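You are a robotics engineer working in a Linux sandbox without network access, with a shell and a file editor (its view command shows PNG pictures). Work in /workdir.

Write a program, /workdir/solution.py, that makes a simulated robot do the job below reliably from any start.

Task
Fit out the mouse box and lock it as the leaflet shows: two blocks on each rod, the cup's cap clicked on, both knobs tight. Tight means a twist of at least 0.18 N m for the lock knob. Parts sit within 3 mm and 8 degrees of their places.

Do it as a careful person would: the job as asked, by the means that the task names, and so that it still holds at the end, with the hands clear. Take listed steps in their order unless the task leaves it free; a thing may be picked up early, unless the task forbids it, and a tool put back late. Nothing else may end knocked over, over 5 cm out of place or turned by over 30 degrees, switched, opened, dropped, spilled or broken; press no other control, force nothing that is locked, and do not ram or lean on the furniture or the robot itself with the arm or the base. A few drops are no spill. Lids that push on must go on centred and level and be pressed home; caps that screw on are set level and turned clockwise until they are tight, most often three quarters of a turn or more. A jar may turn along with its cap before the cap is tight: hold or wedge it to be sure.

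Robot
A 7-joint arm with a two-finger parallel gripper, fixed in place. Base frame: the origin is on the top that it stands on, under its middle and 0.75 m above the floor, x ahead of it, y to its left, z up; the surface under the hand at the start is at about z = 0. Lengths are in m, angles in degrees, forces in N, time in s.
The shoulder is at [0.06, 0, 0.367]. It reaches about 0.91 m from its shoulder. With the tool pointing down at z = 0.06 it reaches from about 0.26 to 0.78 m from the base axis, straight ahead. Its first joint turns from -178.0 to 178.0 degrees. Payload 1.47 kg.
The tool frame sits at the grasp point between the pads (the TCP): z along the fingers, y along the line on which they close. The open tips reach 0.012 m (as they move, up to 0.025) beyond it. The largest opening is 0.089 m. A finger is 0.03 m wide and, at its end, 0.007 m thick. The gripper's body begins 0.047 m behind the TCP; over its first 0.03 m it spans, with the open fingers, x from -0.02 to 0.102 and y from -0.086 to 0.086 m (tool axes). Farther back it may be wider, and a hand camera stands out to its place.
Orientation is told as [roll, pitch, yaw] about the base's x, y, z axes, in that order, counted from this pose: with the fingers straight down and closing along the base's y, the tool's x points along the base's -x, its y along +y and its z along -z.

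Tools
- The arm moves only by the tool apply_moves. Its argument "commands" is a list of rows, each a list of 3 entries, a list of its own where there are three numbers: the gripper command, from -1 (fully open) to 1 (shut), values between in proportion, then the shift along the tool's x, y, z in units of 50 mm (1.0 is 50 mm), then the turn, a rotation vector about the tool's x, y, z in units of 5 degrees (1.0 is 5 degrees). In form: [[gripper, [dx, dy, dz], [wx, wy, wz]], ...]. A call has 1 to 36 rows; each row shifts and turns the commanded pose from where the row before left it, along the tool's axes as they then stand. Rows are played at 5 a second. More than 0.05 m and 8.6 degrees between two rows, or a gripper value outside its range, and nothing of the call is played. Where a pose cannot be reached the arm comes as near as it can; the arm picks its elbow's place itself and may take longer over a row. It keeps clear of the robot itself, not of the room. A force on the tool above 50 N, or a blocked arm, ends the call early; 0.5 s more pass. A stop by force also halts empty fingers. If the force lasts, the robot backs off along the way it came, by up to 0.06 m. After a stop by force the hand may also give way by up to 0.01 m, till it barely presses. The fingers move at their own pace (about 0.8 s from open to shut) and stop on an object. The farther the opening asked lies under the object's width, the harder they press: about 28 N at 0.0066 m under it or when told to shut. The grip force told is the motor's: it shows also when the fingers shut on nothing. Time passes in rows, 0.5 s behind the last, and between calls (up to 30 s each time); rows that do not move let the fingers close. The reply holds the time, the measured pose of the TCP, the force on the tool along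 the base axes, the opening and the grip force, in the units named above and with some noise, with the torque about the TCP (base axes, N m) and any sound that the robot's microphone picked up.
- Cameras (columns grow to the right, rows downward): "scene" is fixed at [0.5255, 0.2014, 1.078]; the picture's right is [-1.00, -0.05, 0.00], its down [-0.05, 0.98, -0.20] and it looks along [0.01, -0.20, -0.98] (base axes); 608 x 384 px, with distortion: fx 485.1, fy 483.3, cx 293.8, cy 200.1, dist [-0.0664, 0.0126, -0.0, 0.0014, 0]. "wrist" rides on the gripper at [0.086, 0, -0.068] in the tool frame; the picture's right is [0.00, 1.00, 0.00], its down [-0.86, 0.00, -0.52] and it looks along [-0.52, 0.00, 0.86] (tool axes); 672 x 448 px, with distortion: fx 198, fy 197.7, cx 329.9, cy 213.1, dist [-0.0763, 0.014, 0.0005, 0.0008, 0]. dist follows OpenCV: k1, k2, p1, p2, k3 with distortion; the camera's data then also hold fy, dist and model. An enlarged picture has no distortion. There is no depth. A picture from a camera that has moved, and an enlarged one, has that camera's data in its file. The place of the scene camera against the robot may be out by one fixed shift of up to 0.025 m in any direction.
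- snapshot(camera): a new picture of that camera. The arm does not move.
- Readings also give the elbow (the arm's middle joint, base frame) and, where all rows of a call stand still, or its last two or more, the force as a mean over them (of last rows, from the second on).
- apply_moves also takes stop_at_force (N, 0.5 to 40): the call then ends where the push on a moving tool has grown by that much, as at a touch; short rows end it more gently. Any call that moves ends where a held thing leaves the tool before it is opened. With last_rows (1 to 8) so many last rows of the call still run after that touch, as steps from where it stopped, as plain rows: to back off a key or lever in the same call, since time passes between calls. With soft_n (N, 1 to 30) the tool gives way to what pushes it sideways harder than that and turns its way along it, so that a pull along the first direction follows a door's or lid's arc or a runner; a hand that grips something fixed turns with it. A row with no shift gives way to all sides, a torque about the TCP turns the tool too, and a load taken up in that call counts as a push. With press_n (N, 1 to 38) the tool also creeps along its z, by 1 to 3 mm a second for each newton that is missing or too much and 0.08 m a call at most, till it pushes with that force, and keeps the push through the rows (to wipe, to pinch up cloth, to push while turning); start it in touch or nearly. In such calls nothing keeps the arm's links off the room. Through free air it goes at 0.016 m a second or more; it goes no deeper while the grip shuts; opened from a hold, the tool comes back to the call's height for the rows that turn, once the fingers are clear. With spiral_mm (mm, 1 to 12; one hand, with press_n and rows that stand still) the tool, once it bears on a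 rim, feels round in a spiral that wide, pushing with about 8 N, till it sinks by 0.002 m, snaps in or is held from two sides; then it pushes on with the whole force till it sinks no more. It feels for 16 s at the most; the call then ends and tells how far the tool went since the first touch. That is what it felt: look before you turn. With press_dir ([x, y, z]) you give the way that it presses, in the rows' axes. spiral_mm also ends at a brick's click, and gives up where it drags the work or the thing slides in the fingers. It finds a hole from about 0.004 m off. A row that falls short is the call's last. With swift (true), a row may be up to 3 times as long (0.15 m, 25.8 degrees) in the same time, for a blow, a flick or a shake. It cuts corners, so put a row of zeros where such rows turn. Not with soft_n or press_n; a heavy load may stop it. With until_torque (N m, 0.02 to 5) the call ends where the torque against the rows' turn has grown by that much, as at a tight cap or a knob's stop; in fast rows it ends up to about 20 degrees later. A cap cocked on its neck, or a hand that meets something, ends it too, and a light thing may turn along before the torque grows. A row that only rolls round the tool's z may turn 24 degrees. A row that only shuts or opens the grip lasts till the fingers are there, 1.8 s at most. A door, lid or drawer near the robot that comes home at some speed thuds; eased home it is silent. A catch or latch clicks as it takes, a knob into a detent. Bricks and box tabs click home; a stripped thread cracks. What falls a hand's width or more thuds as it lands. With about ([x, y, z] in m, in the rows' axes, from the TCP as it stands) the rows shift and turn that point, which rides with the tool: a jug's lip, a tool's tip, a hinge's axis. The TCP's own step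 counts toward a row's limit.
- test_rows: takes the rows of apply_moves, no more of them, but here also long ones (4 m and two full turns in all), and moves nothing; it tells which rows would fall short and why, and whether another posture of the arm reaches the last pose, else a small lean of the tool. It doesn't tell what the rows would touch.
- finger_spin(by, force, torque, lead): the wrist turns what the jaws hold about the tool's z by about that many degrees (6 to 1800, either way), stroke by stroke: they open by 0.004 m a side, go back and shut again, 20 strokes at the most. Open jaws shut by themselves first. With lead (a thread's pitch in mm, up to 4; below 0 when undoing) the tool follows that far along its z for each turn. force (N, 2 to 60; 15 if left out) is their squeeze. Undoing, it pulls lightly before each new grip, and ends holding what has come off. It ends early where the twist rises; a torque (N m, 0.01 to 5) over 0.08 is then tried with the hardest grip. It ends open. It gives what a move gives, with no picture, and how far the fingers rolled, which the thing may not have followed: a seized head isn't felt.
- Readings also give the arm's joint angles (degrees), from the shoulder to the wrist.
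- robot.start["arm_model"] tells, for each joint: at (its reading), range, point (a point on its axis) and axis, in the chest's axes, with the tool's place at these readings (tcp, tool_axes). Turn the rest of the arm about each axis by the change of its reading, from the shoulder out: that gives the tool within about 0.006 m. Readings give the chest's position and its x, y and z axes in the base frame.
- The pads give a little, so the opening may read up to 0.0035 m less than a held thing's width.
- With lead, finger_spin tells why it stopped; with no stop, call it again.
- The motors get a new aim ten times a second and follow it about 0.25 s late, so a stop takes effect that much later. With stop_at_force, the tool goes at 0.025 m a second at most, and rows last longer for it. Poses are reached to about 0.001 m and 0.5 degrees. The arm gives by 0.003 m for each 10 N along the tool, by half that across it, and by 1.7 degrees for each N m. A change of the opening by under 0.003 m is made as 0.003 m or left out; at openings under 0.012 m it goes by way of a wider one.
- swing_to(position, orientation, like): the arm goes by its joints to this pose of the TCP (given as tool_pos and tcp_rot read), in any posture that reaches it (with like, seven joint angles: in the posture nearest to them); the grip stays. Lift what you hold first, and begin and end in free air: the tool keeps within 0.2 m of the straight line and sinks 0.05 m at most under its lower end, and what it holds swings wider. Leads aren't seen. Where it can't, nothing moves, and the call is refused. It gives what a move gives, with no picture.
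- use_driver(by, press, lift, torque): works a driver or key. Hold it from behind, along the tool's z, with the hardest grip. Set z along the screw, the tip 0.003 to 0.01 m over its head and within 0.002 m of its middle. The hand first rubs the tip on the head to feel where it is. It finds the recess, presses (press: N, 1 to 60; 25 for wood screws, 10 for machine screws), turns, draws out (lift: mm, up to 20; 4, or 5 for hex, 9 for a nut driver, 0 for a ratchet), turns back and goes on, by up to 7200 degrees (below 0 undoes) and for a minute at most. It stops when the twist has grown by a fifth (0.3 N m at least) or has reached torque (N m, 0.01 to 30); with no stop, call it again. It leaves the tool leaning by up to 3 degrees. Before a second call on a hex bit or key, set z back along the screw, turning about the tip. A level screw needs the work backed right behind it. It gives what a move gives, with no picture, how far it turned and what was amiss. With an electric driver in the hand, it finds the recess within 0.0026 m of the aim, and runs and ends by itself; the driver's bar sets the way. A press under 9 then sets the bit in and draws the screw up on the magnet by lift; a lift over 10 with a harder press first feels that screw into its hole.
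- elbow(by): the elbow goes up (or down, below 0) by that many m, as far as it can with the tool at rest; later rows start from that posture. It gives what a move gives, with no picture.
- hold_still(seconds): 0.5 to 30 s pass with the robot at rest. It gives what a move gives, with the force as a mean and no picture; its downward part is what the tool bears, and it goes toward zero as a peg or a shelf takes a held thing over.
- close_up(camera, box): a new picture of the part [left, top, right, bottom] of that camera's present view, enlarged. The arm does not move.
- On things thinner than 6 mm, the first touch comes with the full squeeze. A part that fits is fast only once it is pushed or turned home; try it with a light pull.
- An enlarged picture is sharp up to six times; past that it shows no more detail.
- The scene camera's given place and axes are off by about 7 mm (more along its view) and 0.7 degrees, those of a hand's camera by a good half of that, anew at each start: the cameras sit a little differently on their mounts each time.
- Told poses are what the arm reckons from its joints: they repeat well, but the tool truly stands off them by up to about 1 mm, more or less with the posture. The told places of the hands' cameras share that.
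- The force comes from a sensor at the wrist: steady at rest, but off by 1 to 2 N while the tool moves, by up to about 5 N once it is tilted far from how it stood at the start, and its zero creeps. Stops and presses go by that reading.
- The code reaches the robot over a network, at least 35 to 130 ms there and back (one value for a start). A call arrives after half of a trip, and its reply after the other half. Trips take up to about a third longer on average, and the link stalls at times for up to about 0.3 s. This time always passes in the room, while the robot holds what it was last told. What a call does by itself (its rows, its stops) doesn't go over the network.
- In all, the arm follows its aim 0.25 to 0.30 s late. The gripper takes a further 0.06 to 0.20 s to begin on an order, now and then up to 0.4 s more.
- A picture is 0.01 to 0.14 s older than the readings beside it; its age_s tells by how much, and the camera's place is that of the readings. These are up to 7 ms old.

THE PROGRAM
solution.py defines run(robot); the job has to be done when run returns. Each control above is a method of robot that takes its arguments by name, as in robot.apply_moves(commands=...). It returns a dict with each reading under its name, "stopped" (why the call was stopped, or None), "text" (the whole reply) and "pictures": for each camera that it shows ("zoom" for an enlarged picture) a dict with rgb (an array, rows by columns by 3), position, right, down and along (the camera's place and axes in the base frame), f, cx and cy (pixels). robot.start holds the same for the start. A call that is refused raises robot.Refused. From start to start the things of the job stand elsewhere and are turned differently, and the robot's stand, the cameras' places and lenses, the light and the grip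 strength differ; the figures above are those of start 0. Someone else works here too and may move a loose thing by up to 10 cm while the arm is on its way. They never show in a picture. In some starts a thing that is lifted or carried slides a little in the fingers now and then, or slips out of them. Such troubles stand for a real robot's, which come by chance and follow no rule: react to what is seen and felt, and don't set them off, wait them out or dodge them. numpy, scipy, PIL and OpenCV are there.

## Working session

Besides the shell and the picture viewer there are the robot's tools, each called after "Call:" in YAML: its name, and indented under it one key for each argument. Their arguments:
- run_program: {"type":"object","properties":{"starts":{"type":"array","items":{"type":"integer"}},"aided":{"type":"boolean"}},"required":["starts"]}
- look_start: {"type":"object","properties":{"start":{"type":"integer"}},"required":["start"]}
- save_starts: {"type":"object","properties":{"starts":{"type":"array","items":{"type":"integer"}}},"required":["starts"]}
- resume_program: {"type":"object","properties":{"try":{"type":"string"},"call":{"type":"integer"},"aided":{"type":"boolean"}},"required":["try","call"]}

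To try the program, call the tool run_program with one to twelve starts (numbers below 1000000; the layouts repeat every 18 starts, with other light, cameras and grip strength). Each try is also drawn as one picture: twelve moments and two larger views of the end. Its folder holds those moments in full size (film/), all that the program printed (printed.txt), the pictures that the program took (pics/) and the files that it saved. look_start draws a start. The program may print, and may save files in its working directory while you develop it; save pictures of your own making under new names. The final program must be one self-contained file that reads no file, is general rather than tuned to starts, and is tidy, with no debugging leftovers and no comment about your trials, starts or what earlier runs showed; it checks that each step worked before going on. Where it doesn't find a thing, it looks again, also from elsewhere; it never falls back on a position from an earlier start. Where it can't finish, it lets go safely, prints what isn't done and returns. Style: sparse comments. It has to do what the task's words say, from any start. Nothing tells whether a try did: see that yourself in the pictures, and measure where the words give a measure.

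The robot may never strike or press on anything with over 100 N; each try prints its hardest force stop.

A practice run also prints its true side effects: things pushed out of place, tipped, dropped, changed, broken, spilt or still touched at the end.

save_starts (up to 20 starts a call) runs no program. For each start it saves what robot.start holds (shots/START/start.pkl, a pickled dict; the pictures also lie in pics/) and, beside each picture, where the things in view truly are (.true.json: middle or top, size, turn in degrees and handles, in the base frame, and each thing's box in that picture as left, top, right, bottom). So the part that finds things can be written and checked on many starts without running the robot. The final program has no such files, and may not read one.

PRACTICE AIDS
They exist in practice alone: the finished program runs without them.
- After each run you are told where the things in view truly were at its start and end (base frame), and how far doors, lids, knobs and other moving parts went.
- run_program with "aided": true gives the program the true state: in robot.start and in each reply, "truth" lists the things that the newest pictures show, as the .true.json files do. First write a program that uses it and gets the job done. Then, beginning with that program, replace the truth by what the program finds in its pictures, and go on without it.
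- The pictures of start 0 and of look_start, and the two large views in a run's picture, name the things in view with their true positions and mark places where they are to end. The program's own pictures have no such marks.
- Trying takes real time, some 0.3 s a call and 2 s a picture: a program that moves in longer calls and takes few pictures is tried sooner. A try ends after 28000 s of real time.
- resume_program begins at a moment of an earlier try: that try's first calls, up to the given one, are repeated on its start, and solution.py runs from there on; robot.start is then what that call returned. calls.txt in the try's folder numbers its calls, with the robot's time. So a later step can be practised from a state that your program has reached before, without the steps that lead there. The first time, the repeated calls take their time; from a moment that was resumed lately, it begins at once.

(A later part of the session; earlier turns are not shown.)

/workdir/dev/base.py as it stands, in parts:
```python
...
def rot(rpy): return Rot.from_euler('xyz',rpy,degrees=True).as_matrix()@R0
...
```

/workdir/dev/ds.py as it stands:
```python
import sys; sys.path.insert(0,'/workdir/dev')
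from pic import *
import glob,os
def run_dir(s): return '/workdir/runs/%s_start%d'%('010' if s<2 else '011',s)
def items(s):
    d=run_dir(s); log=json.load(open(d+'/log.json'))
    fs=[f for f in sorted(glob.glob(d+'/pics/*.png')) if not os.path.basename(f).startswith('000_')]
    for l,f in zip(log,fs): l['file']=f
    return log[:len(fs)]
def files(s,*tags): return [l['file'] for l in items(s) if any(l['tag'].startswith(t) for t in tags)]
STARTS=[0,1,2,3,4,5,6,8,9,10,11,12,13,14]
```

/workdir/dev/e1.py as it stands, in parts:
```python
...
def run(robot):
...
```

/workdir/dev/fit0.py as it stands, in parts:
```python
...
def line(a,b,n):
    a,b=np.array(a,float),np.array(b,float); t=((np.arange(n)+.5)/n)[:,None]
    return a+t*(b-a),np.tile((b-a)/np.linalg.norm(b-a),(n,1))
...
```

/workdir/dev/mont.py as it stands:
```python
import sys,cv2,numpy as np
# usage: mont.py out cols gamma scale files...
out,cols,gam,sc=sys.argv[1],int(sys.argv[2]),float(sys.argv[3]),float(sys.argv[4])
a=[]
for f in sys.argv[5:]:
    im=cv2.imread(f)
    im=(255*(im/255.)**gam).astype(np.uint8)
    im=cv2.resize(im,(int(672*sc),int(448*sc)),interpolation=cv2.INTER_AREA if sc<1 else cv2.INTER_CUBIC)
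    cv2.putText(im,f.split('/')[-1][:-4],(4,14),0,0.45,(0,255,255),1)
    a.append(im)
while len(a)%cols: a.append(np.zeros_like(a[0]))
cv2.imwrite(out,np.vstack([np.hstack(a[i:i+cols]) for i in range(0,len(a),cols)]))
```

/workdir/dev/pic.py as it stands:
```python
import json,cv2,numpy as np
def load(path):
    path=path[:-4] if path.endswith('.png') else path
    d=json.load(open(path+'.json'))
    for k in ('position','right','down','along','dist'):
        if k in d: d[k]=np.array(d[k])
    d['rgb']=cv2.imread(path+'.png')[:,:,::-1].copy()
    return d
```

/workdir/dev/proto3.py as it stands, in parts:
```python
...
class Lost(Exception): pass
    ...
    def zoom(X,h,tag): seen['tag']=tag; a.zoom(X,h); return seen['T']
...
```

```bash
cd /workdir; cut -c1-420 runs/012_start0/log.txt; python dev/mont.py dev/out/a.png 3 0.8 1 runs/012_start0/pics/*zoom.png
```

```text
{'stopped': None, 'text': 'every row is in reach', 'every row is in reach': '', 'pictures': {}}
{'stopped': None, 'text': "would fall short: row 3 (row 3: the arm would meet the robot's body; short by 0.08 m and 0.0 degrees; no clear posture reaches the last pose from here)", 'would fall short': "row 3 (row 3: the arm would meet the robot's body; short by 0.08 m and 0.0 degrees; no clear posture reaches the last pose from here)", 'pictures': {}}
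0 -60 would fall short: row 16, 17, 18, 19, 20, 21, 22 (row 16: the arm would meet the robot's body; short by 0.008 m and 0.0 degrees; no clear posture reaches the last pose from here)
0 -30 would fall short: row 15, 16, 17, 18, 19, 20, 21, 22 (row 15: the arm would meet the robot's body; short by 0.006 m and 0.0 degrees; no clear posture reaches the last pose from here)
0 0 would fall short: row 16, 17, 18, 19, 20, 21, 22 (row 16: the arm would meet the robot's body; short by 0.01 m and 0.0 degrees; no clear posture reaches the last pose from here)
0 20 would fall short: row 16, 17, 18, 19, 20, 21, 22 (row 16: the arm would meet the robot's body; short by 0.005 m and 0.0 degrees; no clear posture reaches the last pose from here)
0 35 would fall short: row 12, 13, 14, 15, 16, 17, 18, 19, 20, 21, 22 (row 12: the arm would meet the robot's body; short by 0.008 m and 0.0 degrees; no clear posture reaches the last pose from here)
0 45 would fall short: row 9, 10, 11, 12, 13, 14, 15, 16, 17, 18, 19, 20, 21, 22 (row 9: the arm would meet the robot's body; short by 0.005 m and 0.0 degrees; no clear posture reaches the last pose from here)
0 55 would fall short: row 8, 9, 10, 11, 12, 13, 14, 15, 16, 17, 18, 19, 20, 21, 22 (row 8: the arm would meet the robot's body; short by 0.01 m and 0.0 degrees; no clear posture reaches the last pose from here)
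0 70 would fall short: row 9, 10, 11, 12, 13, 14, 15, 16, 17, 18, 19, 20, 21, 22 (row 9: the arm would meet the robot's body; short by 0.008 m and 0.0 degrees; no clear posture reaches the last pose from here)
0 90 would fall short: row 12, 13, 14, 15, 16, 17, 18, 19, 20, 21, 22 (row 12: the arm would meet the robot's body; short by 0.012 m and 0.0 degrees; no clear posture reaches the last pose from here)
20 -60 would fall short: row 17, 18, 19, 20, 21, 22 (row 17: the arm would meet the robot's body; short by 0.004 m and 0.0 degrees; no clear posture reaches the last pose from here)
20 -30 would fall short: row 17, 18, 19, 20, 21, 22 (row 17: the arm would meet the robot's body; short by 0.005 m and 0.0 degrees; no clear posture reaches the last pose from here)
20 0 would fall short: row 19, 20, 21, 22 (row 19: the arm would meet the robot's body; short by 0.009 m and 0.0 degrees; no clear posture reaches the last pose from here; it does with the tool turned by [0.0, 30.0, 0.0] degrees about the base axes)
20 20 would fall short: row 19, 20, 21, 22 (row 19: the arm would meet the robot's body; short by 0.013 m and 0.0 degrees; no clear posture reaches the last pose from here)
20 35 would fall short: row 14, 15, 16, 17, 18, 19, 20, 21, 22 (row 14: the arm would meet the robot's body; short by 0.006 m and 0.0 degrees; no clear posture reaches the last pose from here)
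20 45 would fall short: row 11, 12, 13, 14, 15, 16, 17, 18, 19, 20, 21, 22 (row 11: the arm would meet the robot's body; short by 0.012 m and 0.0 degrees; no clear posture reaches the last pose from here)
20 55 would fall short: row 10, 11, 12, 13, 14, 15, 16, 17, 18, 19, 20, 21, 22 (row 10: the arm would meet the robot's body; short by 0.009 m and 0.0 degrees; no clear posture reaches the last pose from here)
20 70 would fall short: row 11, 12, 13, 14, 15, 16, 17, 18, 19, 20, 21, 22 (row 11: the arm would meet the robot's body; short by 0.012 m and 0.0 degrees; no clear posture reaches the last pose from here)
20 90 would fall short: row 14, 15, 16, 17, 18, 19, 20, 21, 22 (row 14: the arm would meet the robot's body; short by 0.011 m and 0.0 degrees; no clear posture reaches the last pose from here)
top {"tool_pos": [0.5804, 0.1112, 0.637], "tcp_rot": [-49.6, 90.0, 130.4], "finger_gap": 0.0888, "joint angles": [-56.4, -40.7, 46.7, 135.6, -34.6, -27.9, 60.9]}
top {"tool_pos": [0.5804, 0.1112, 0.6369], "tcp_rot": [-44.5, 90.0, 135.5], "finger_gap": 0.0404, "joint angles": [-56.4, -40.7, 46.7, 135.6, -34.6, -27.9, 60.9]}
top {"tool_pos": [0.5804, 0.1112, 0.6369], "tcp_rot": [-42.9, 90.0, 137.1], "finger_gap": 0.0164, "joint angles": [-56.4, -40.7, 46.7, 135.6, -34.6, -27.9, 60.9]}
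top {"tool_pos": [0.5804, 0.1112, 0.6368], "tcp_rot": [-38.4, 90.0, 141.6], "finger_gap": 0.0, "joint angles": [-56.4, -40.7, 46.7, 135.6, -34.6, -27.9, 60.9]}
side {"tool_pos": [0.5808, 0.1114, 0.6368], "tcp_rot": [-89.7, 0.0, 90.1], "finger_gap": 0.0, "joint angles": [-38.1, -30.7, 45.2, 138.3, 5.6, -24.5, 106.2]}
side {"tool_pos": [0.5808, 0.1114, 0.6373], "tcp_rot": [-90.0, -0.1, 90.1], "finger_gap": 0.0884, "joint angles": [-38.4, -30.7, 45.4, 138.4, 5.8, -24.9, 106.1]}
```

View /workdir/dev/out/a.png

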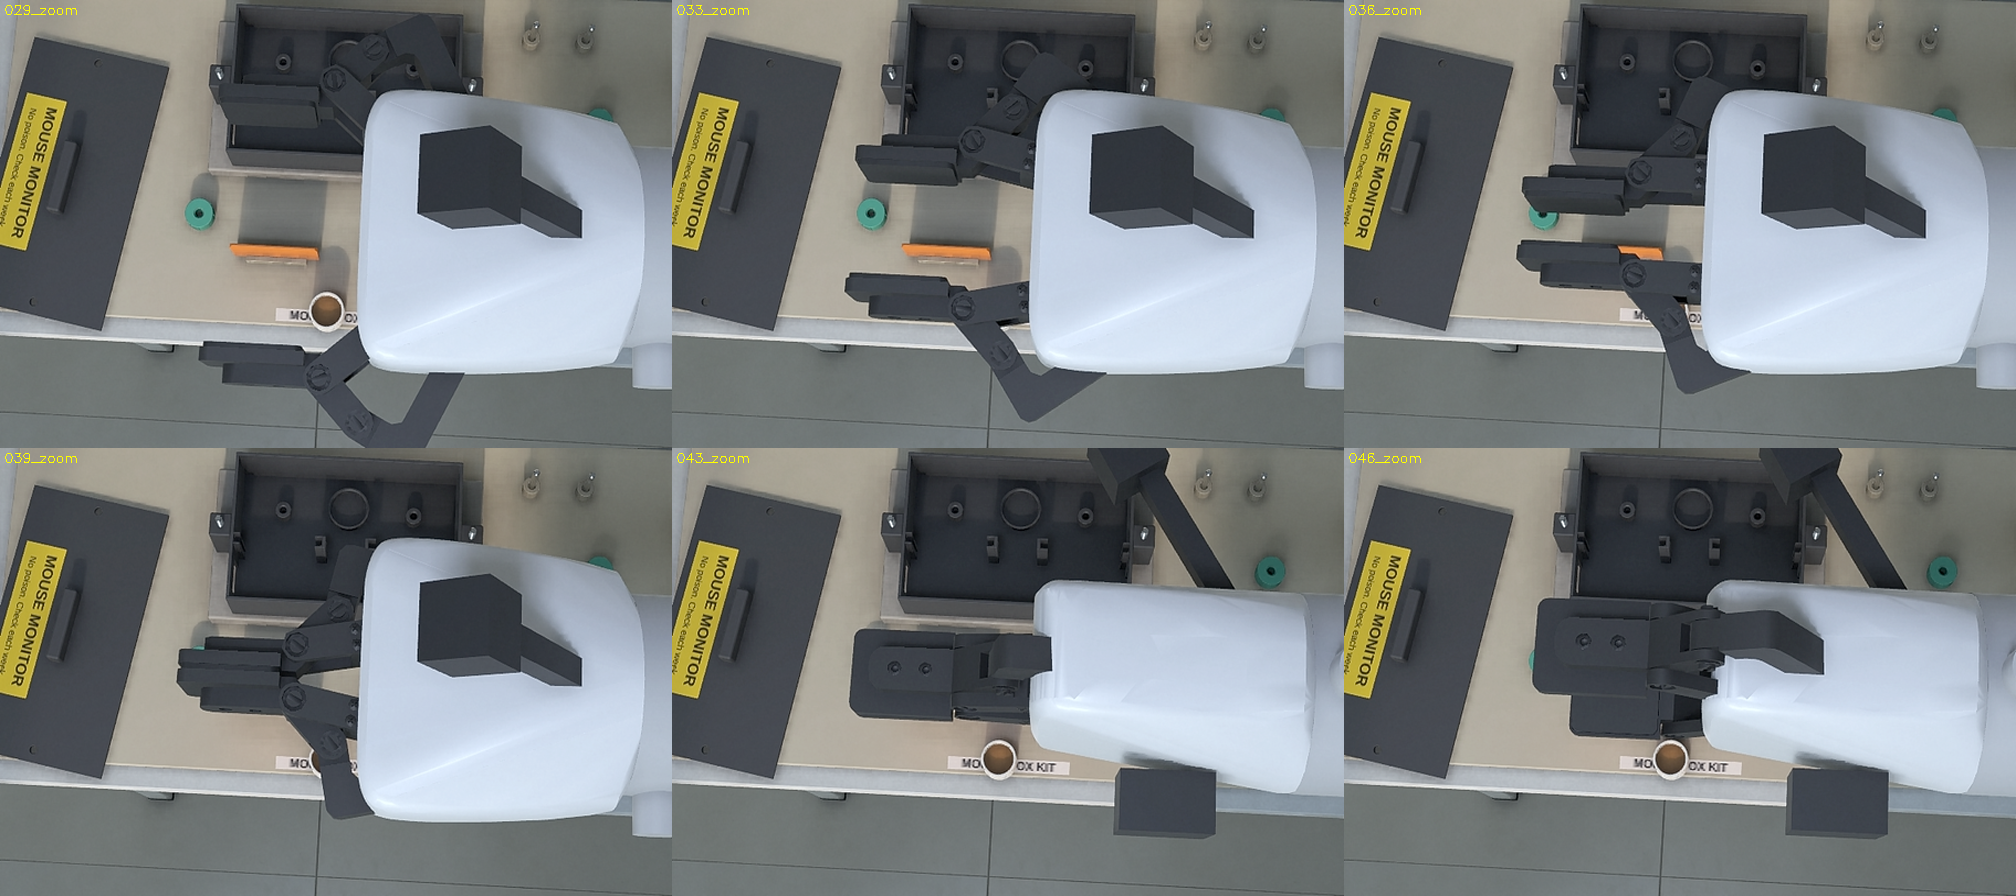

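```bash
cd /workdir; cat > dev/handgeo.py <<'E'
import sys; sys.path.insert(0,'dev')
from pic import *; from base import *
import glob,json
fs=sorted(glob.glob('runs/012_start0/pics/*zoom.png'))
L=[json.loads(l.split(' ',1)[1]) for l in open('runs/012_start0/log.txt') if l.startswith(('top','side'))]
off=np.array(eval(sys.argv[1]))*1e-3
out=[]
for k,pl in ((0,.012),(1,.012),(2,.012),(3,.012),(4,0),(5,0)):
    p=load(fs[k]); l=L[k]; R=rot(l['tcp_rot']); t=np.array(l['tool_pos']); g=l['finger_gap']
    S=4; h=np.arange(-10*S,150*S)/S*1e-3; w=np.arange(-25*S,95*S)/S*1e-3 if k<4 else np.arange(-65*S,55*S)/S*1e-3
    H,Wd=np.meshgrid(h,w)
    sg=np.sign(R[1,1]) if k<4 else 1
    Q=np.stack([np.full_like(H,pl),sg*Wd,tip(g)-H],-1) if k<4 else np.stack([Wd,np.full_like(H,np.sign(R[2,1])*(g/2+.007 if k==4 else .03)),tip(g)-H],-1)
    v=(Q@R.T+t-p['position']-off)@np.c_[p['right'],p['down'],p['along']]
    im=cv2.remap(p['rgb'][:,:,::-1].copy(),(p['f']*v[...,0]/v[...,2]+p['cx']).astype('f'),(p['f']*v[...,1]/v[...,2]+p['cy']).astype('f'),cv2.INTER_CUBIC)
    im=(255*(im/255.)**.7).astype(np.uint8)
    for x in range(0,150,10):
        cv2.line(im,((x+10)*S,0),((x+10)*S,999),(0,255,255) if x%50==0 else (0,160,0),1); cv2.putText(im,str(x),((x+10)*S+2,12),0,.4,(0,0,255))
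    z0=-w[0]*1e3+(g*500 if k<4 else 0)
    for y in range(-100,100,10):
        r=int(round((z0+y)*S)); cv2.line(im,(0,r),(999,r),(0,255,255) if y==0 else (0,160,0),1); cv2.putText(im,str(y),(2,r-2),0,.4,(0,0,255))
    out.append(im)
cv2.imwrite('dev/out/a.png',np.vstack([np.hstack(out[:3]),np.hstack(out[3:])]))
E
python dev/handgeo.py 0,0,0
```

```text
Traceback (most recent call last):
  File "/workdir/dev/handgeo.py", line 13, in <module>
    Q=np.stack([np.full_like(H,pl),sg*Wd,tip(g)-H],-1) if k<4 else np.stack([Wd,np.full_like(H,np.sign(R[2,1])*(g/2+.007 if k==4 else .03)),tip(g)-H],-1)
                                         ^^^
NameError: name 'tip' is not defined. Did you mean: 'zip'?
```

View /workdir/dev/out/a.png

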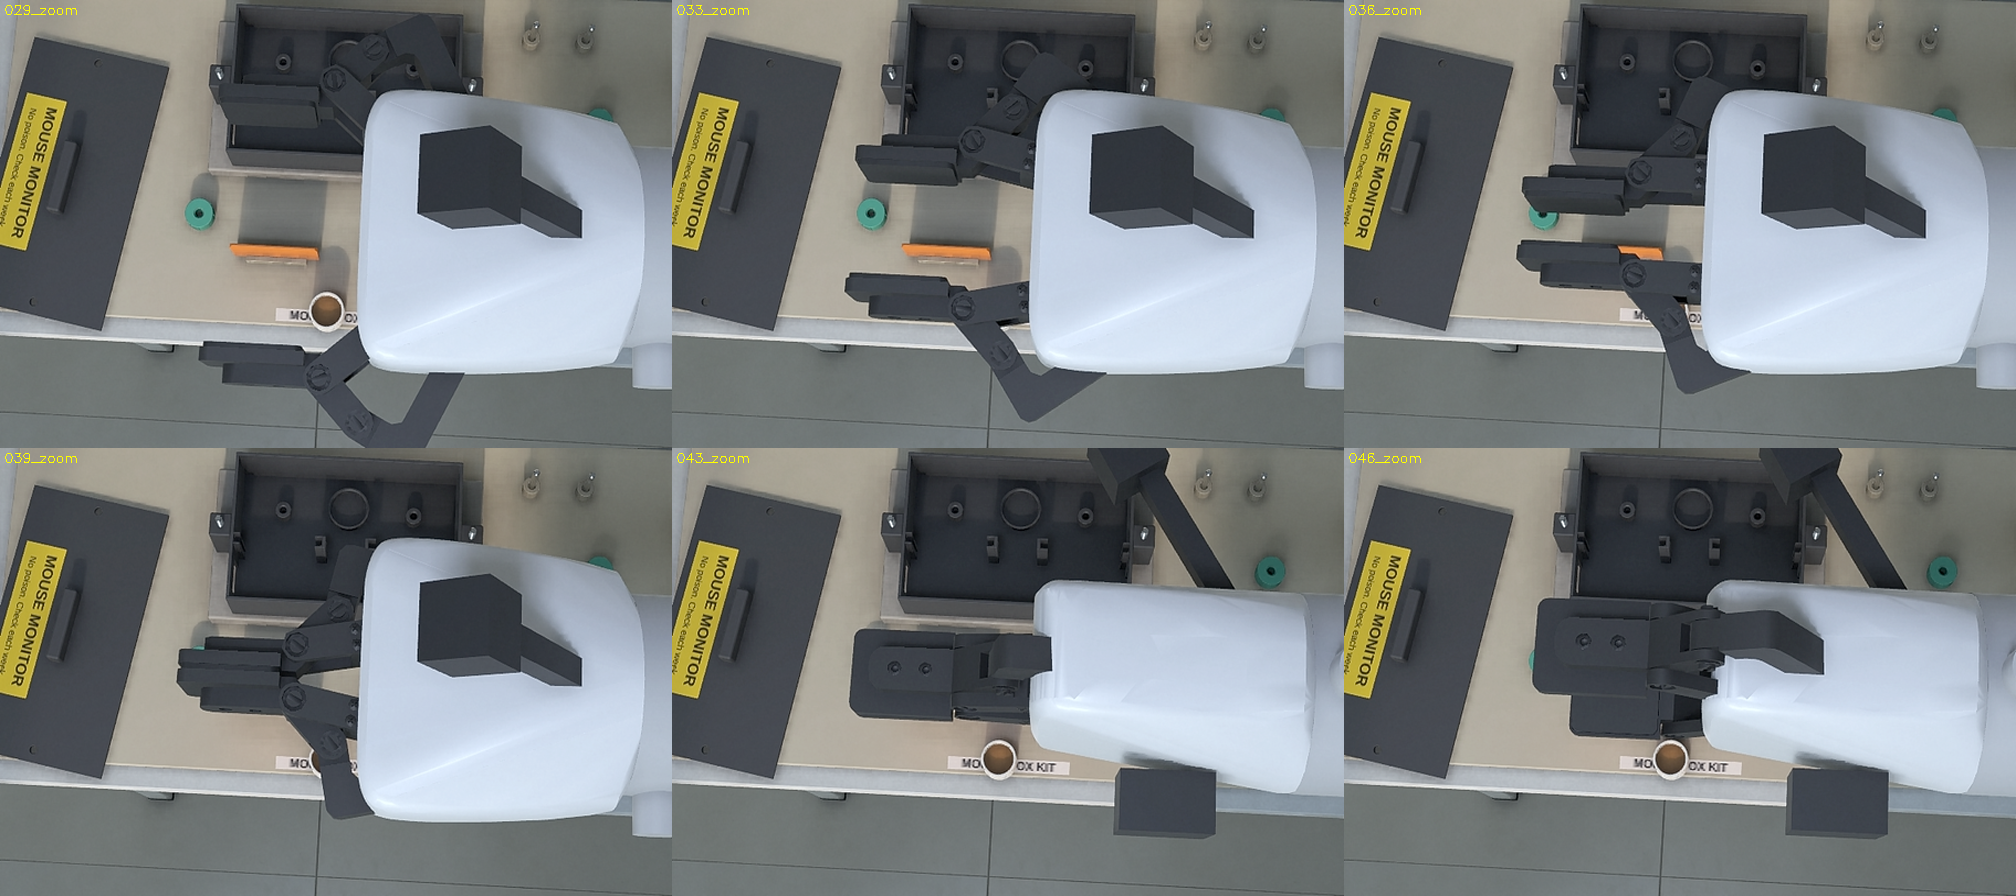

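```bash
cd /workdir; sed -i 's/^import glob,json/import glob,json\ndef tip(gap): return 0.012+np.sqrt(0.055**2-(gap\/2-0.009)**2)-0.042/' dev/handgeo.py
python - <<'E'
import sys; sys.path.insert(0,'dev')
from pic import *; from base import *
import glob,json
from scipy.optimize import least_squares
def tip(gap): return 0.012+np.sqrt(0.055**2-(gap/2-0.009)**2)-0.042
fs=sorted(glob.glob('runs/012_start0/pics/*zoom.png'))
L=[json.loads(l.split(' ',1)[1]) for l in open('runs/012_start0/log.txt') if l.startswith(('top','side'))]
obs=[(3,[.011,0,0],(179,221)),(0,[.011,-1,0],(200,342)),(0,[.011,1,0],(221,104))]
def res(o):
    r=[]
    for k,q,u in obs:
        p=load(fs[k]); l=L[k]; R=rot(l['tcp_rot']); g=l['finger_gap']
        X=R@[q[0],q[1]*g/2*-np.sign(R[1,1]),tip(g)]+l['tool_pos']
        v=(X-p['position']-o)@np.c_[p['right'],p['down'],p['along']]
        r+=list(p['f']*v[:2]/v[2]+[p['cx'],p['cy']]-u)
    return r
s=least_squares(res,[0,0,0],x_scale=1e-3); print(s.x*1e3,s.fun)
import subprocess; print(subprocess.run(['python','dev/handgeo.py',','.join(map(str,s.x*1e3))]))
E
```

```text
[ 20.87247299 -30.79269957 -80.15299386] [-0.83088633 -1.6565499   1.99659689  0.78393903 -1.24823603  0.87231142]
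CompletedProcess(args=['python', 'dev/handgeo.py', '20.872472993790197,-30.792699569708393,-80.15299385939278'], returncode=0)
```

```bash
cd /workdir; python - <<'E'
import sys; sys.path.insert(0,'dev')
from pic import *; from base import *
import glob,json
from scipy.optimize import least_squares
def tip(gap): return 0.012+np.sqrt(0.055**2-(gap/2-0.009)**2)-0.042
fs=sorted(glob.glob('runs/012_start0/pics/*zoom.png'))
L=[json.loads(l.split(' ',1)[1]) for l in open('runs/012_start0/log.txt') if l.startswith(('top','side'))]
obs=[(3,0,(179,221)),(3,1,(295,195)),(3,-1,(291,249)),(0,1,(335,79)),(0,-1,(319,377)),(1,1,(305,141)),(1,-1,(290,308))]
def res(o):
    r=[]
    for k,s,u in obs:
        p=load(fs[k]); l=L[k]; R=rot(l['tcp_rot']); g=l['finger_gap']
        X=R@[.013,s*(g/2+o[3])*-np.sign(R[1,1]),tip(g)-abs(s)*o[4]]+l['tool_pos']
        v=(X-p['position']-o[:3])@np.c_[p['right'],p['down'],p['along']]
        r+=list(p['f']*v[:2]/v[2]+[p['cx'],p['cy']]-u)
    return r
s=least_squares(res,[0,0,0,.01,.04],x_scale=1e-3); print(s.x*1e3,s.fun.round(1))
import subprocess; print(subprocess.run(['python','dev/handgeo.py',','.join(map(str,s.x[:3]*1e3))]))
E
```

```text
[ 22.24839443 -31.10768017 -84.5909499   10.14035278  41.64606352] [ 0.2 -3.7  0.9  0.3  1.7  1.7  0.2  0.9  1.3  1.2 -5.   0.5  0.6 -0.9]
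CompletedProcess(args=['python', 'dev/handgeo.py', '22.248394432256717,-31.107680173905873,-84.59094990487709'], returncode=0)
```

View /workdir/dev/out/a.png

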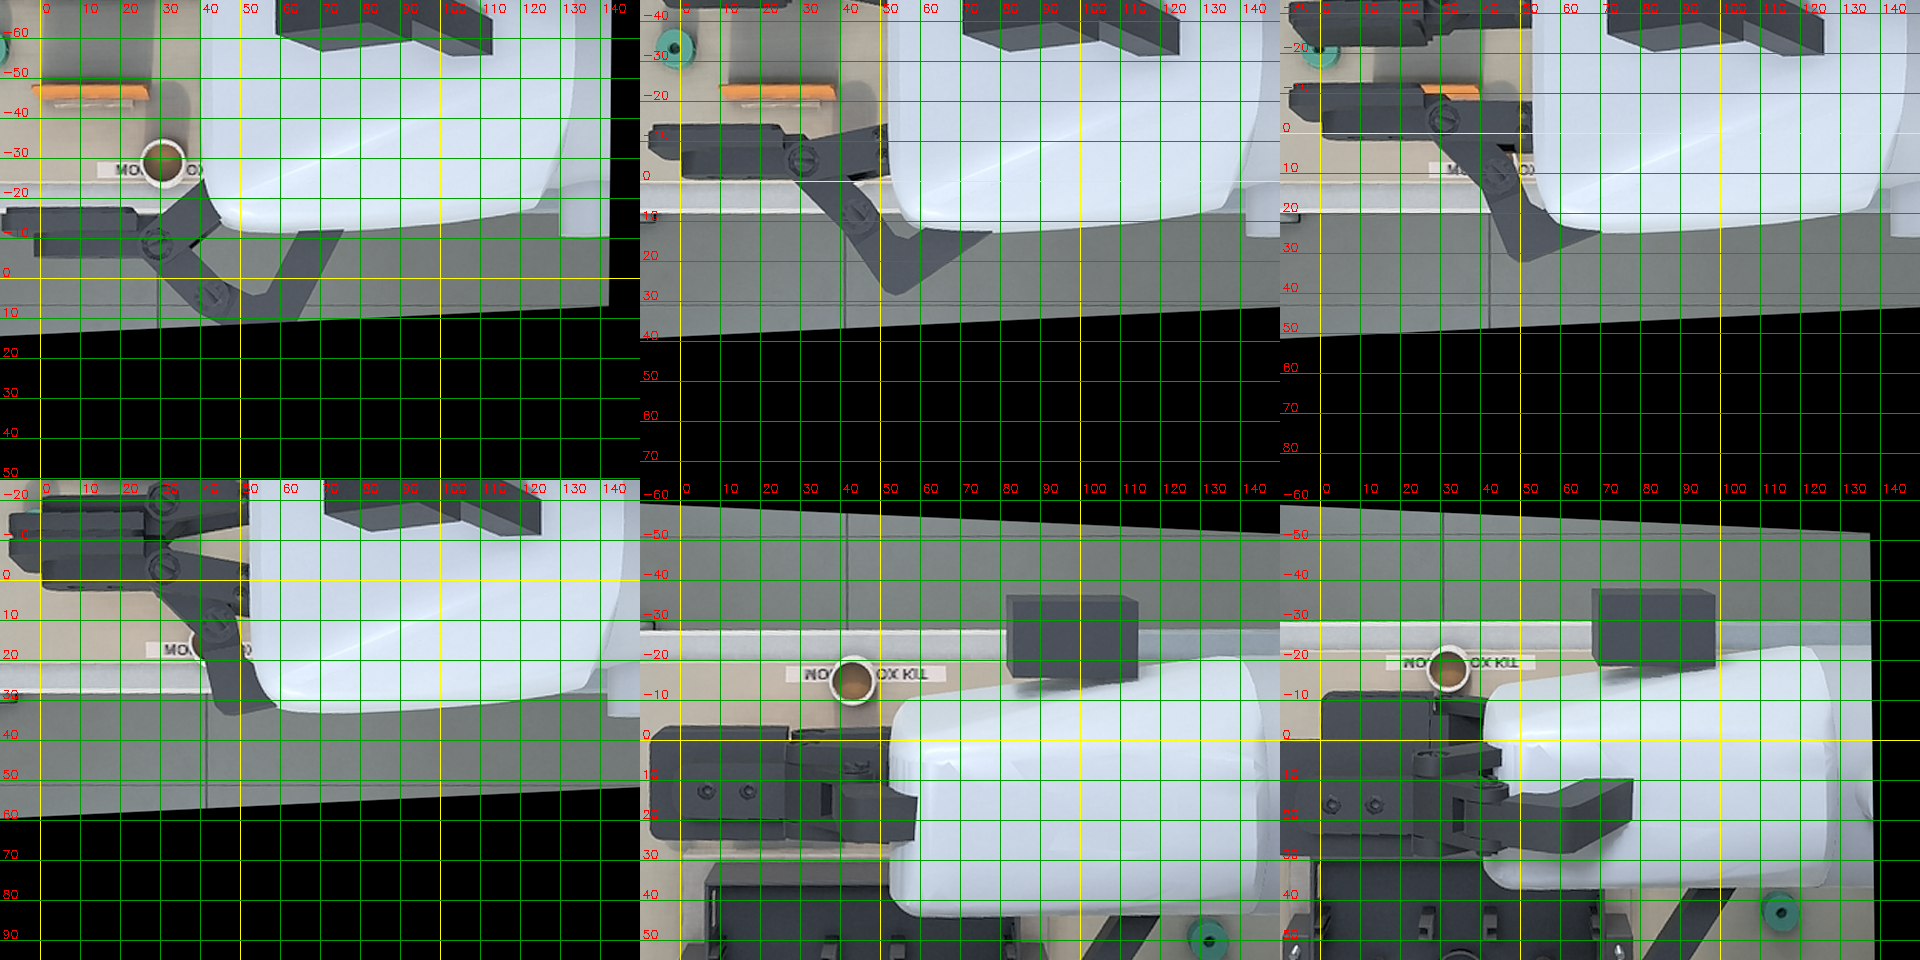

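```bash
cd /workdir; python - <<'E'
import sys; sys.path.insert(0,'dev')
from pic import *; from base import *
import glob,json
from scipy.optimize import least_squares
def tip(gap): return 0.012+np.sqrt(0.055**2-(gap/2-0.009)**2)-0.042
fs=sorted(glob.glob('runs/012_start0/pics/*zoom.png'))
L=[json.loads(l.split(' ',1)[1]) for l in open('runs/012_start0/log.txt') if l.startswith(('top','side'))]
obs=[(3,0,(179,221)),(3,1,(295,195)),(3,-1,(291,249)),(0,1,(335,79)),(0,-1,(319,377)),(1,1,(305,141)),(1,-1,(290,308))]
def res(o):
    r=[]
    for k,s,u in obs:
        p=load(fs[k]); l=L[k]; R=rot(l['tcp_rot']); g=l['finger_gap']; u=np.array(u)*p['rgb'].shape[1::-1]/[672,448]
        X=R@[.013,s*(g/2+o[3])*-np.sign(R[1,1]),tip(g)-abs(s)*o[4]]+l['tool_pos']
        v=(X-p['position']-o[:3])@np.c_[p['right'],p['down'],p['along']]
        r+=list(p['f']*v[:2]/v[2]+[p['cx'],p['cy']]-u)
    return r
s=least_squares(res,[0,0,0,.01,.04],x_scale=1e-3); print(s.x*1e3,s.fun.round(1))
import subprocess; print(subprocess.run(['python','dev/handgeo.py',','.join(map(str,s.x[:3]*1e3))]))
E
```

```text
[  5.80133734  -9.74674749 -34.53278633   9.99729479  43.65859216] [ 0.2 -3.2  1.3  0.7  1.9  1.4 -0.1  0.3 -0.2  1.  -3.9  0.5  0.8 -0.7]
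CompletedProcess(args=['python', 'dev/handgeo.py', '5.801337341875299,-9.746747485636769,-34.532786330866344'], returncode=0)
```

View /workdir/dev/out/a.png

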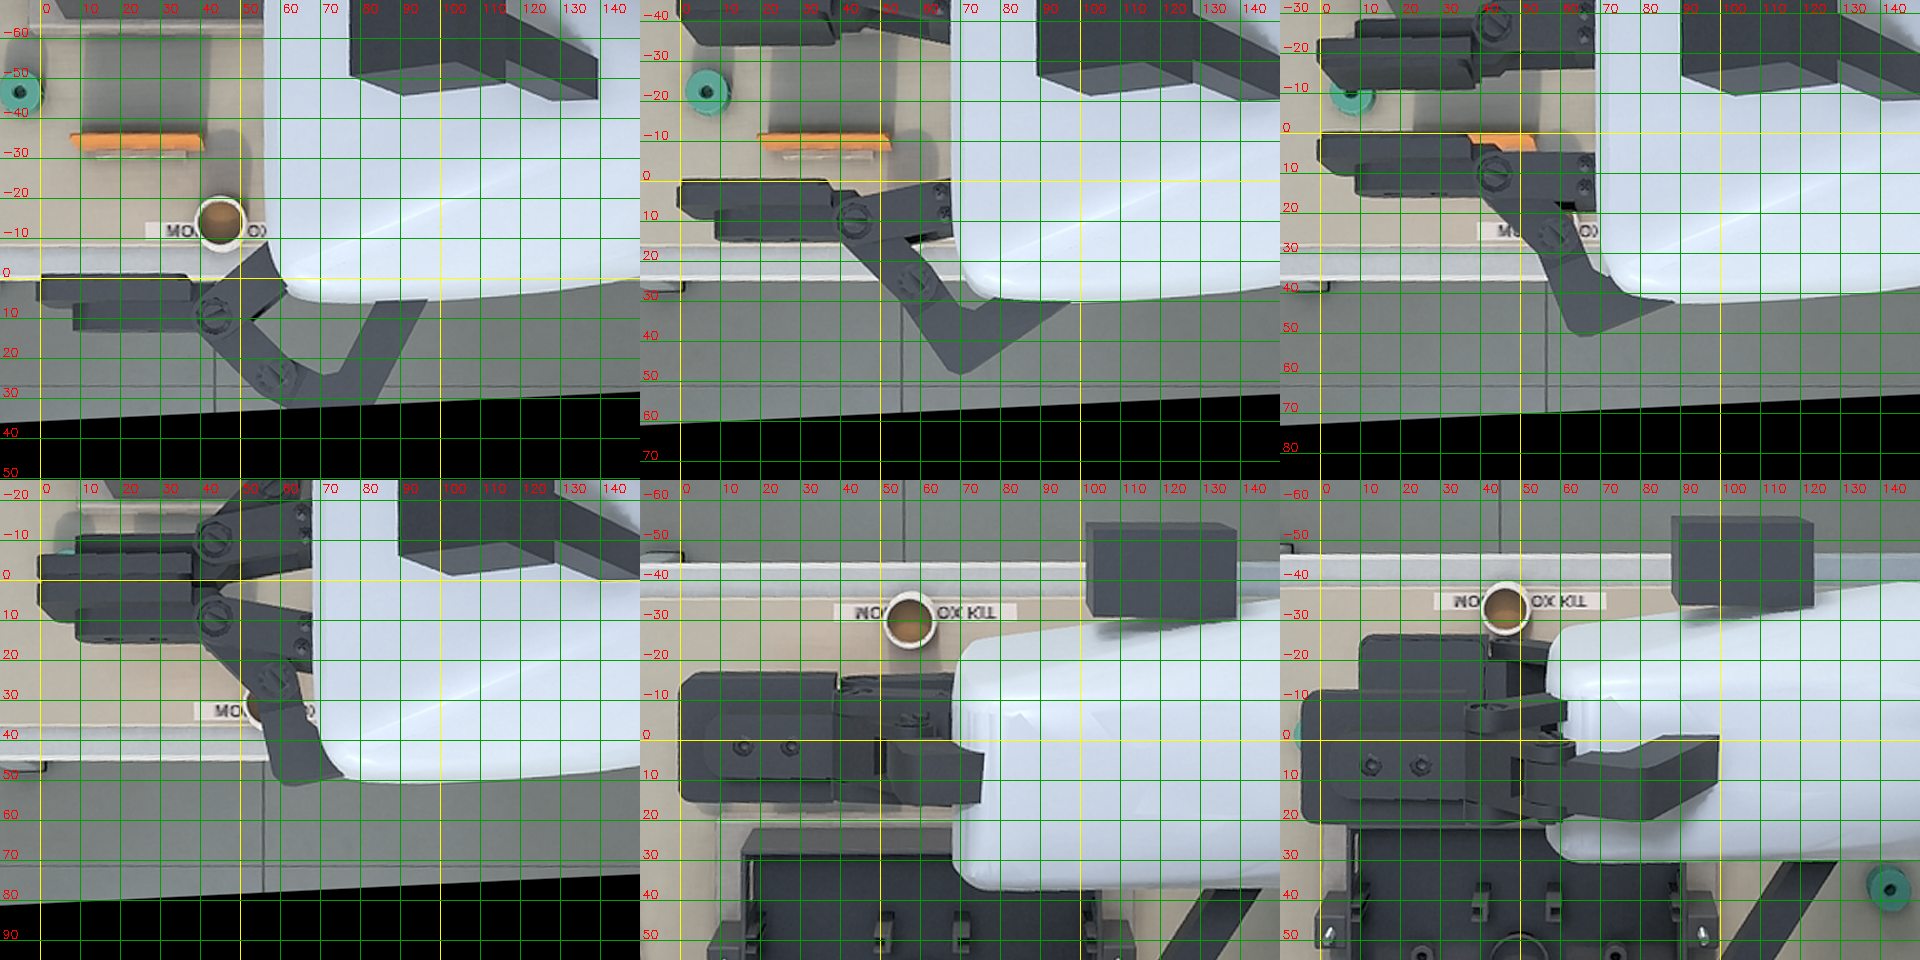

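```bash
cd /workdir; python - <<'E'
import sys; sys.path.insert(0,'dev')
from pic import *
import pickle
out=[]
for s in (0,2,3,4,6,12,13,16):
    p=pickle.load(open('shots/%d/start.pkl'%s,'rb'))['pictures']['scene']
    x,y=np.meshgrid(np.arange(-.2,.35,.00125),np.arange(.35,-.3,-.00125))
    v=(np.stack([x,y,0*x+.1],-1)-p['position'])@np.c_[p['right'],p['down'],p['along']]
    q=v[...,:2]/v[...,2:]; r2=(q**2).sum(-1,keepdims=True); q=q*(1+p['dist'][0]*r2+p['dist'][1]*r2**2)
    im=cv2.remap(p['rgb'][:,:,::-1].copy(),(q[...,0]*p['f']+p['cx']).astype('f'),(q[...,1]*p['fy']+p['cy']).astype('f'),cv2.INTER_CUBIC)
    im=(255*(im/255.)**.7).astype(np.uint8)
    for k in range(-2,4):
        c=int((k*.1+.2)/.00125); cv2.line(im,(c,0),(c,999),(0,255,255) if k==0 else (0,160,0))
        r=int((.35-k*.1)/.00125); cv2.line(im,(0,r),(999,r),(0,255,255) if k==0 else (0,160,0))
    cv2.putText(im,str(s),(5,20),0,.7,(0,0,255),2); out.append(im)
cv2.imwrite('dev/out/a.png',np.vstack([np.hstack(out[:4]),np.hstack(out[4:])]))
E
```

```text
(no output)
```

View /workdir/dev/out/a.png

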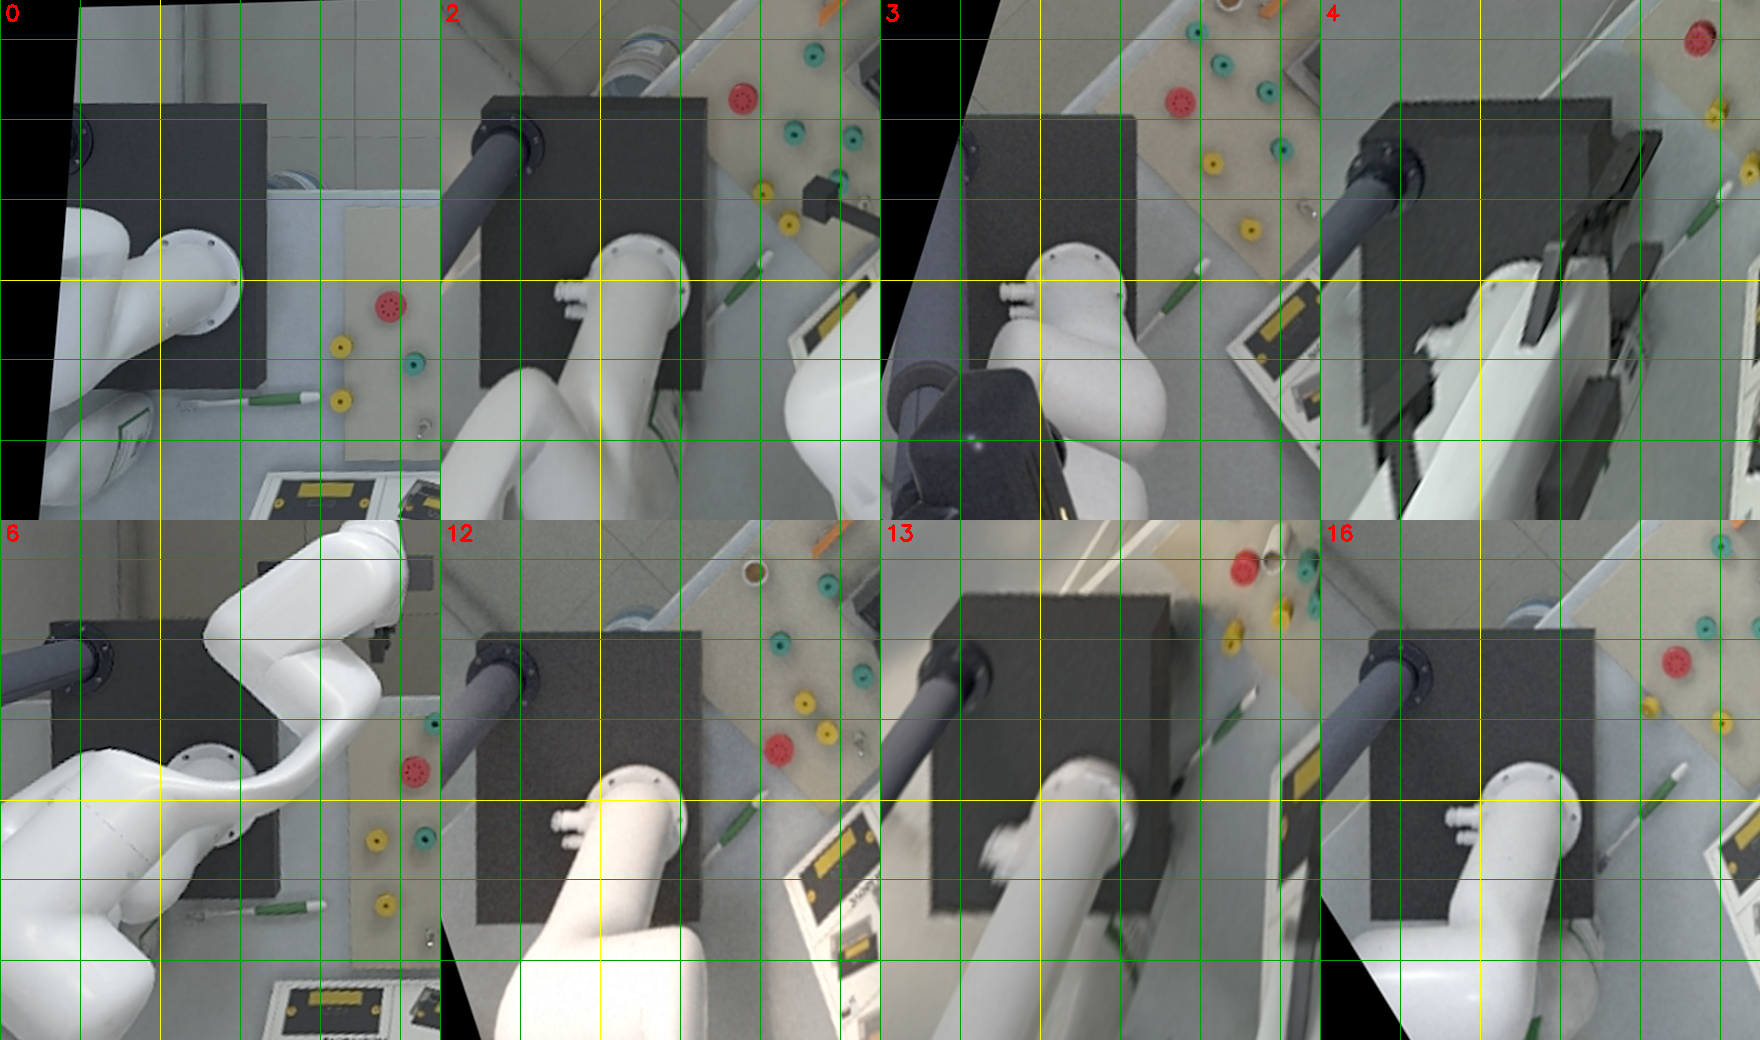

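```bash
cd /workdir; python - <<'E'
import sys; sys.path.insert(0,'dev')
from ds import *
from collections import defaultdict
S=defaultdict(list)
def pr(p,X):
    v=(np.array(X)-p['position'])@np.c_[p['right'],p['down'],p['along']]; return p['f']*v[:2]/v[2]+[p['cx'],p['cy']]
for s in STARTS:
    for l in items(s):
        if not l['tag'].startswith(('hover','above','placed')): continue
        name=l['tag'].split(' ',1)[1]
        if name in('bait rod','lid','box lid'): continue
        p=load(l['file']); L=np.log(p['rgb']+10.); rg=L[...,0]-L[...,1]; gb=L[...,1]-L[...,2]
        m={'bait block':rg<-.3,'vented cap':rg-gb>.45,'lock knob':(gb>.55)&(rg<.4),'baffle':(rg>.3)&(gb>.3),'lure cup':(rg>.2)&(gb>.35)}[name]
        m=cv2.erode(m.astype('u1'),np.ones((7,7)))>0
        if m.sum()>500: S[name+' '+l['tag'][:5]].append([*np.percentile(rg[m],[5,50,95]),*np.percentile(gb[m],[5,50,95]),np.median(p['rgb'][m].max(1))])
        else: print('few',s,l['tag'])
        if l['tag'].startswith('hover bait block'): S['board'].append([*np.percentile(rg,[25,50,90]),*np.percentile(gb,[25,50,90]),np.median(p['rgb'].max(2))])
np.set_printoptions(precision=2,suppress=True,linewidth=150)
for k in sorted(S): a=np.array(S[k]); print('%-17s'%k,a.min(0),a.max(0))
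E
python -c "
import json;print(json.load(open('/workdir/runs/011_start3/log.json'))[10]['truth'][:3])"
```

```text
few 6 hover lure cup
few 8 above lure cup
few 12 hover lure cup
baffle above      [ 0.37  0.52  0.56  0.38  0.63  0.71 95.  ] [  0.51   0.65   0.71   0.52   0.84   0.96 196.  ]
baffle hover      [  0.34   0.49   0.52   0.4    0.59   0.69 111.  ] [  0.51   0.63   0.73   0.53   0.78   1.08 190.  ]
baffle place      [  0.32   0.45   0.54   0.46   0.56   0.69 149.  ] [  0.46   0.59   0.69   0.58   0.74   0.94 246.  ]
bait block above  [-0.81 -0.71 -0.59  0.01  0.05  0.09 55.  ] [-0.62 -0.54 -0.41  0.15  0.2   0.23 95.  ]
bait block hover  [-0.84 -0.78 -0.67  0.04  0.07  0.1  70.  ] [ -0.66  -0.64  -0.48   0.21   0.23   0.28 147.  ]
bait block place  [-0.86 -0.77 -0.65  0.02  0.06  0.09 56.  ] [ -0.68  -0.6   -0.42   0.14   0.18   0.22 122.  ]
board             [-0.09 -0.05 -0.03 -0.05  0.04  0.08 82.  ] [  0.1    0.12   0.15   0.16   0.19   0.26 170.  ]
lock knob above   [ 0.04  0.1   0.15  0.59  0.83  1.2  55.  ] [  0.16   0.23   0.28   0.85   1.16   1.6  154.  ]
lock knob hover   [ 0.11  0.13  0.14  0.82  1.05  1.18 99.  ] [  0.25   0.28   0.31   1.07   1.44   1.53 185.  ]
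lock knob place   [ 0.07  0.1   0.13  0.66  0.9   1.1  96.  ] [  0.22   0.29   0.31   1.07   1.31   1.55 178.  ]
lure cup above    [ 0.23  0.24  0.26  0.36  0.38  0.41 61.  ] [  0.46   0.52   0.7    0.53   0.74   1.1  240.  ]
lure cup hover    [ 0.23  0.25  0.26  0.36  0.39  0.42 67.  ] [  0.33   0.42   0.46   0.44   0.51   0.59 101.  ]
lure cup place    [ 0.23  0.24  0.25  0.36  0.38  0.39 95.5 ] [  0.49   0.68   0.72   0.55   1.02   1.11 211.  ]
vented cap above  [  0.56   0.91   1.15  -0.2   -0.12  -0.07 128.  ] [  0.75   1.22   1.4   -0.07  -0.03   0.03 166.  ]
vented cap hover  [  0.76   1.     1.06  -0.17  -0.12  -0.04 114.  ] [  1.03   1.29   1.34  -0.02   0.     0.13 191.  ]
vented cap place  [  0.91   1.01   1.08  -0.19  -0.13  -0.1  134.  ] [  1.18   1.29   1.39  -0.08  -0.05  -0.01 174.  ]
[{'name': 'baffle', 'centre': [0.434, 0.453, 0.13], 'size': [0.084, 0.004, 0.049], 'yaw': -135.0, 'tilt': 0, 'foot_top_z': [0.105, 0.154]}, {'name': 'bait rod', 'centre': [0.417, 0.12, 0.029], 'size': [0.006, 0.006, 0.048], 'yaw': -135.0, 'tilt': 0, 'foot_top_z': [0.005, 0.053]}, {'name': 'bait block', 'centre': [0.267, 0.27, 0.013], 'size': [0.027, 0.027, 0.016], 'yaw': -78.0, 'tilt': 0, 'foot_top_z': [0.005, 0.021]}]
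```

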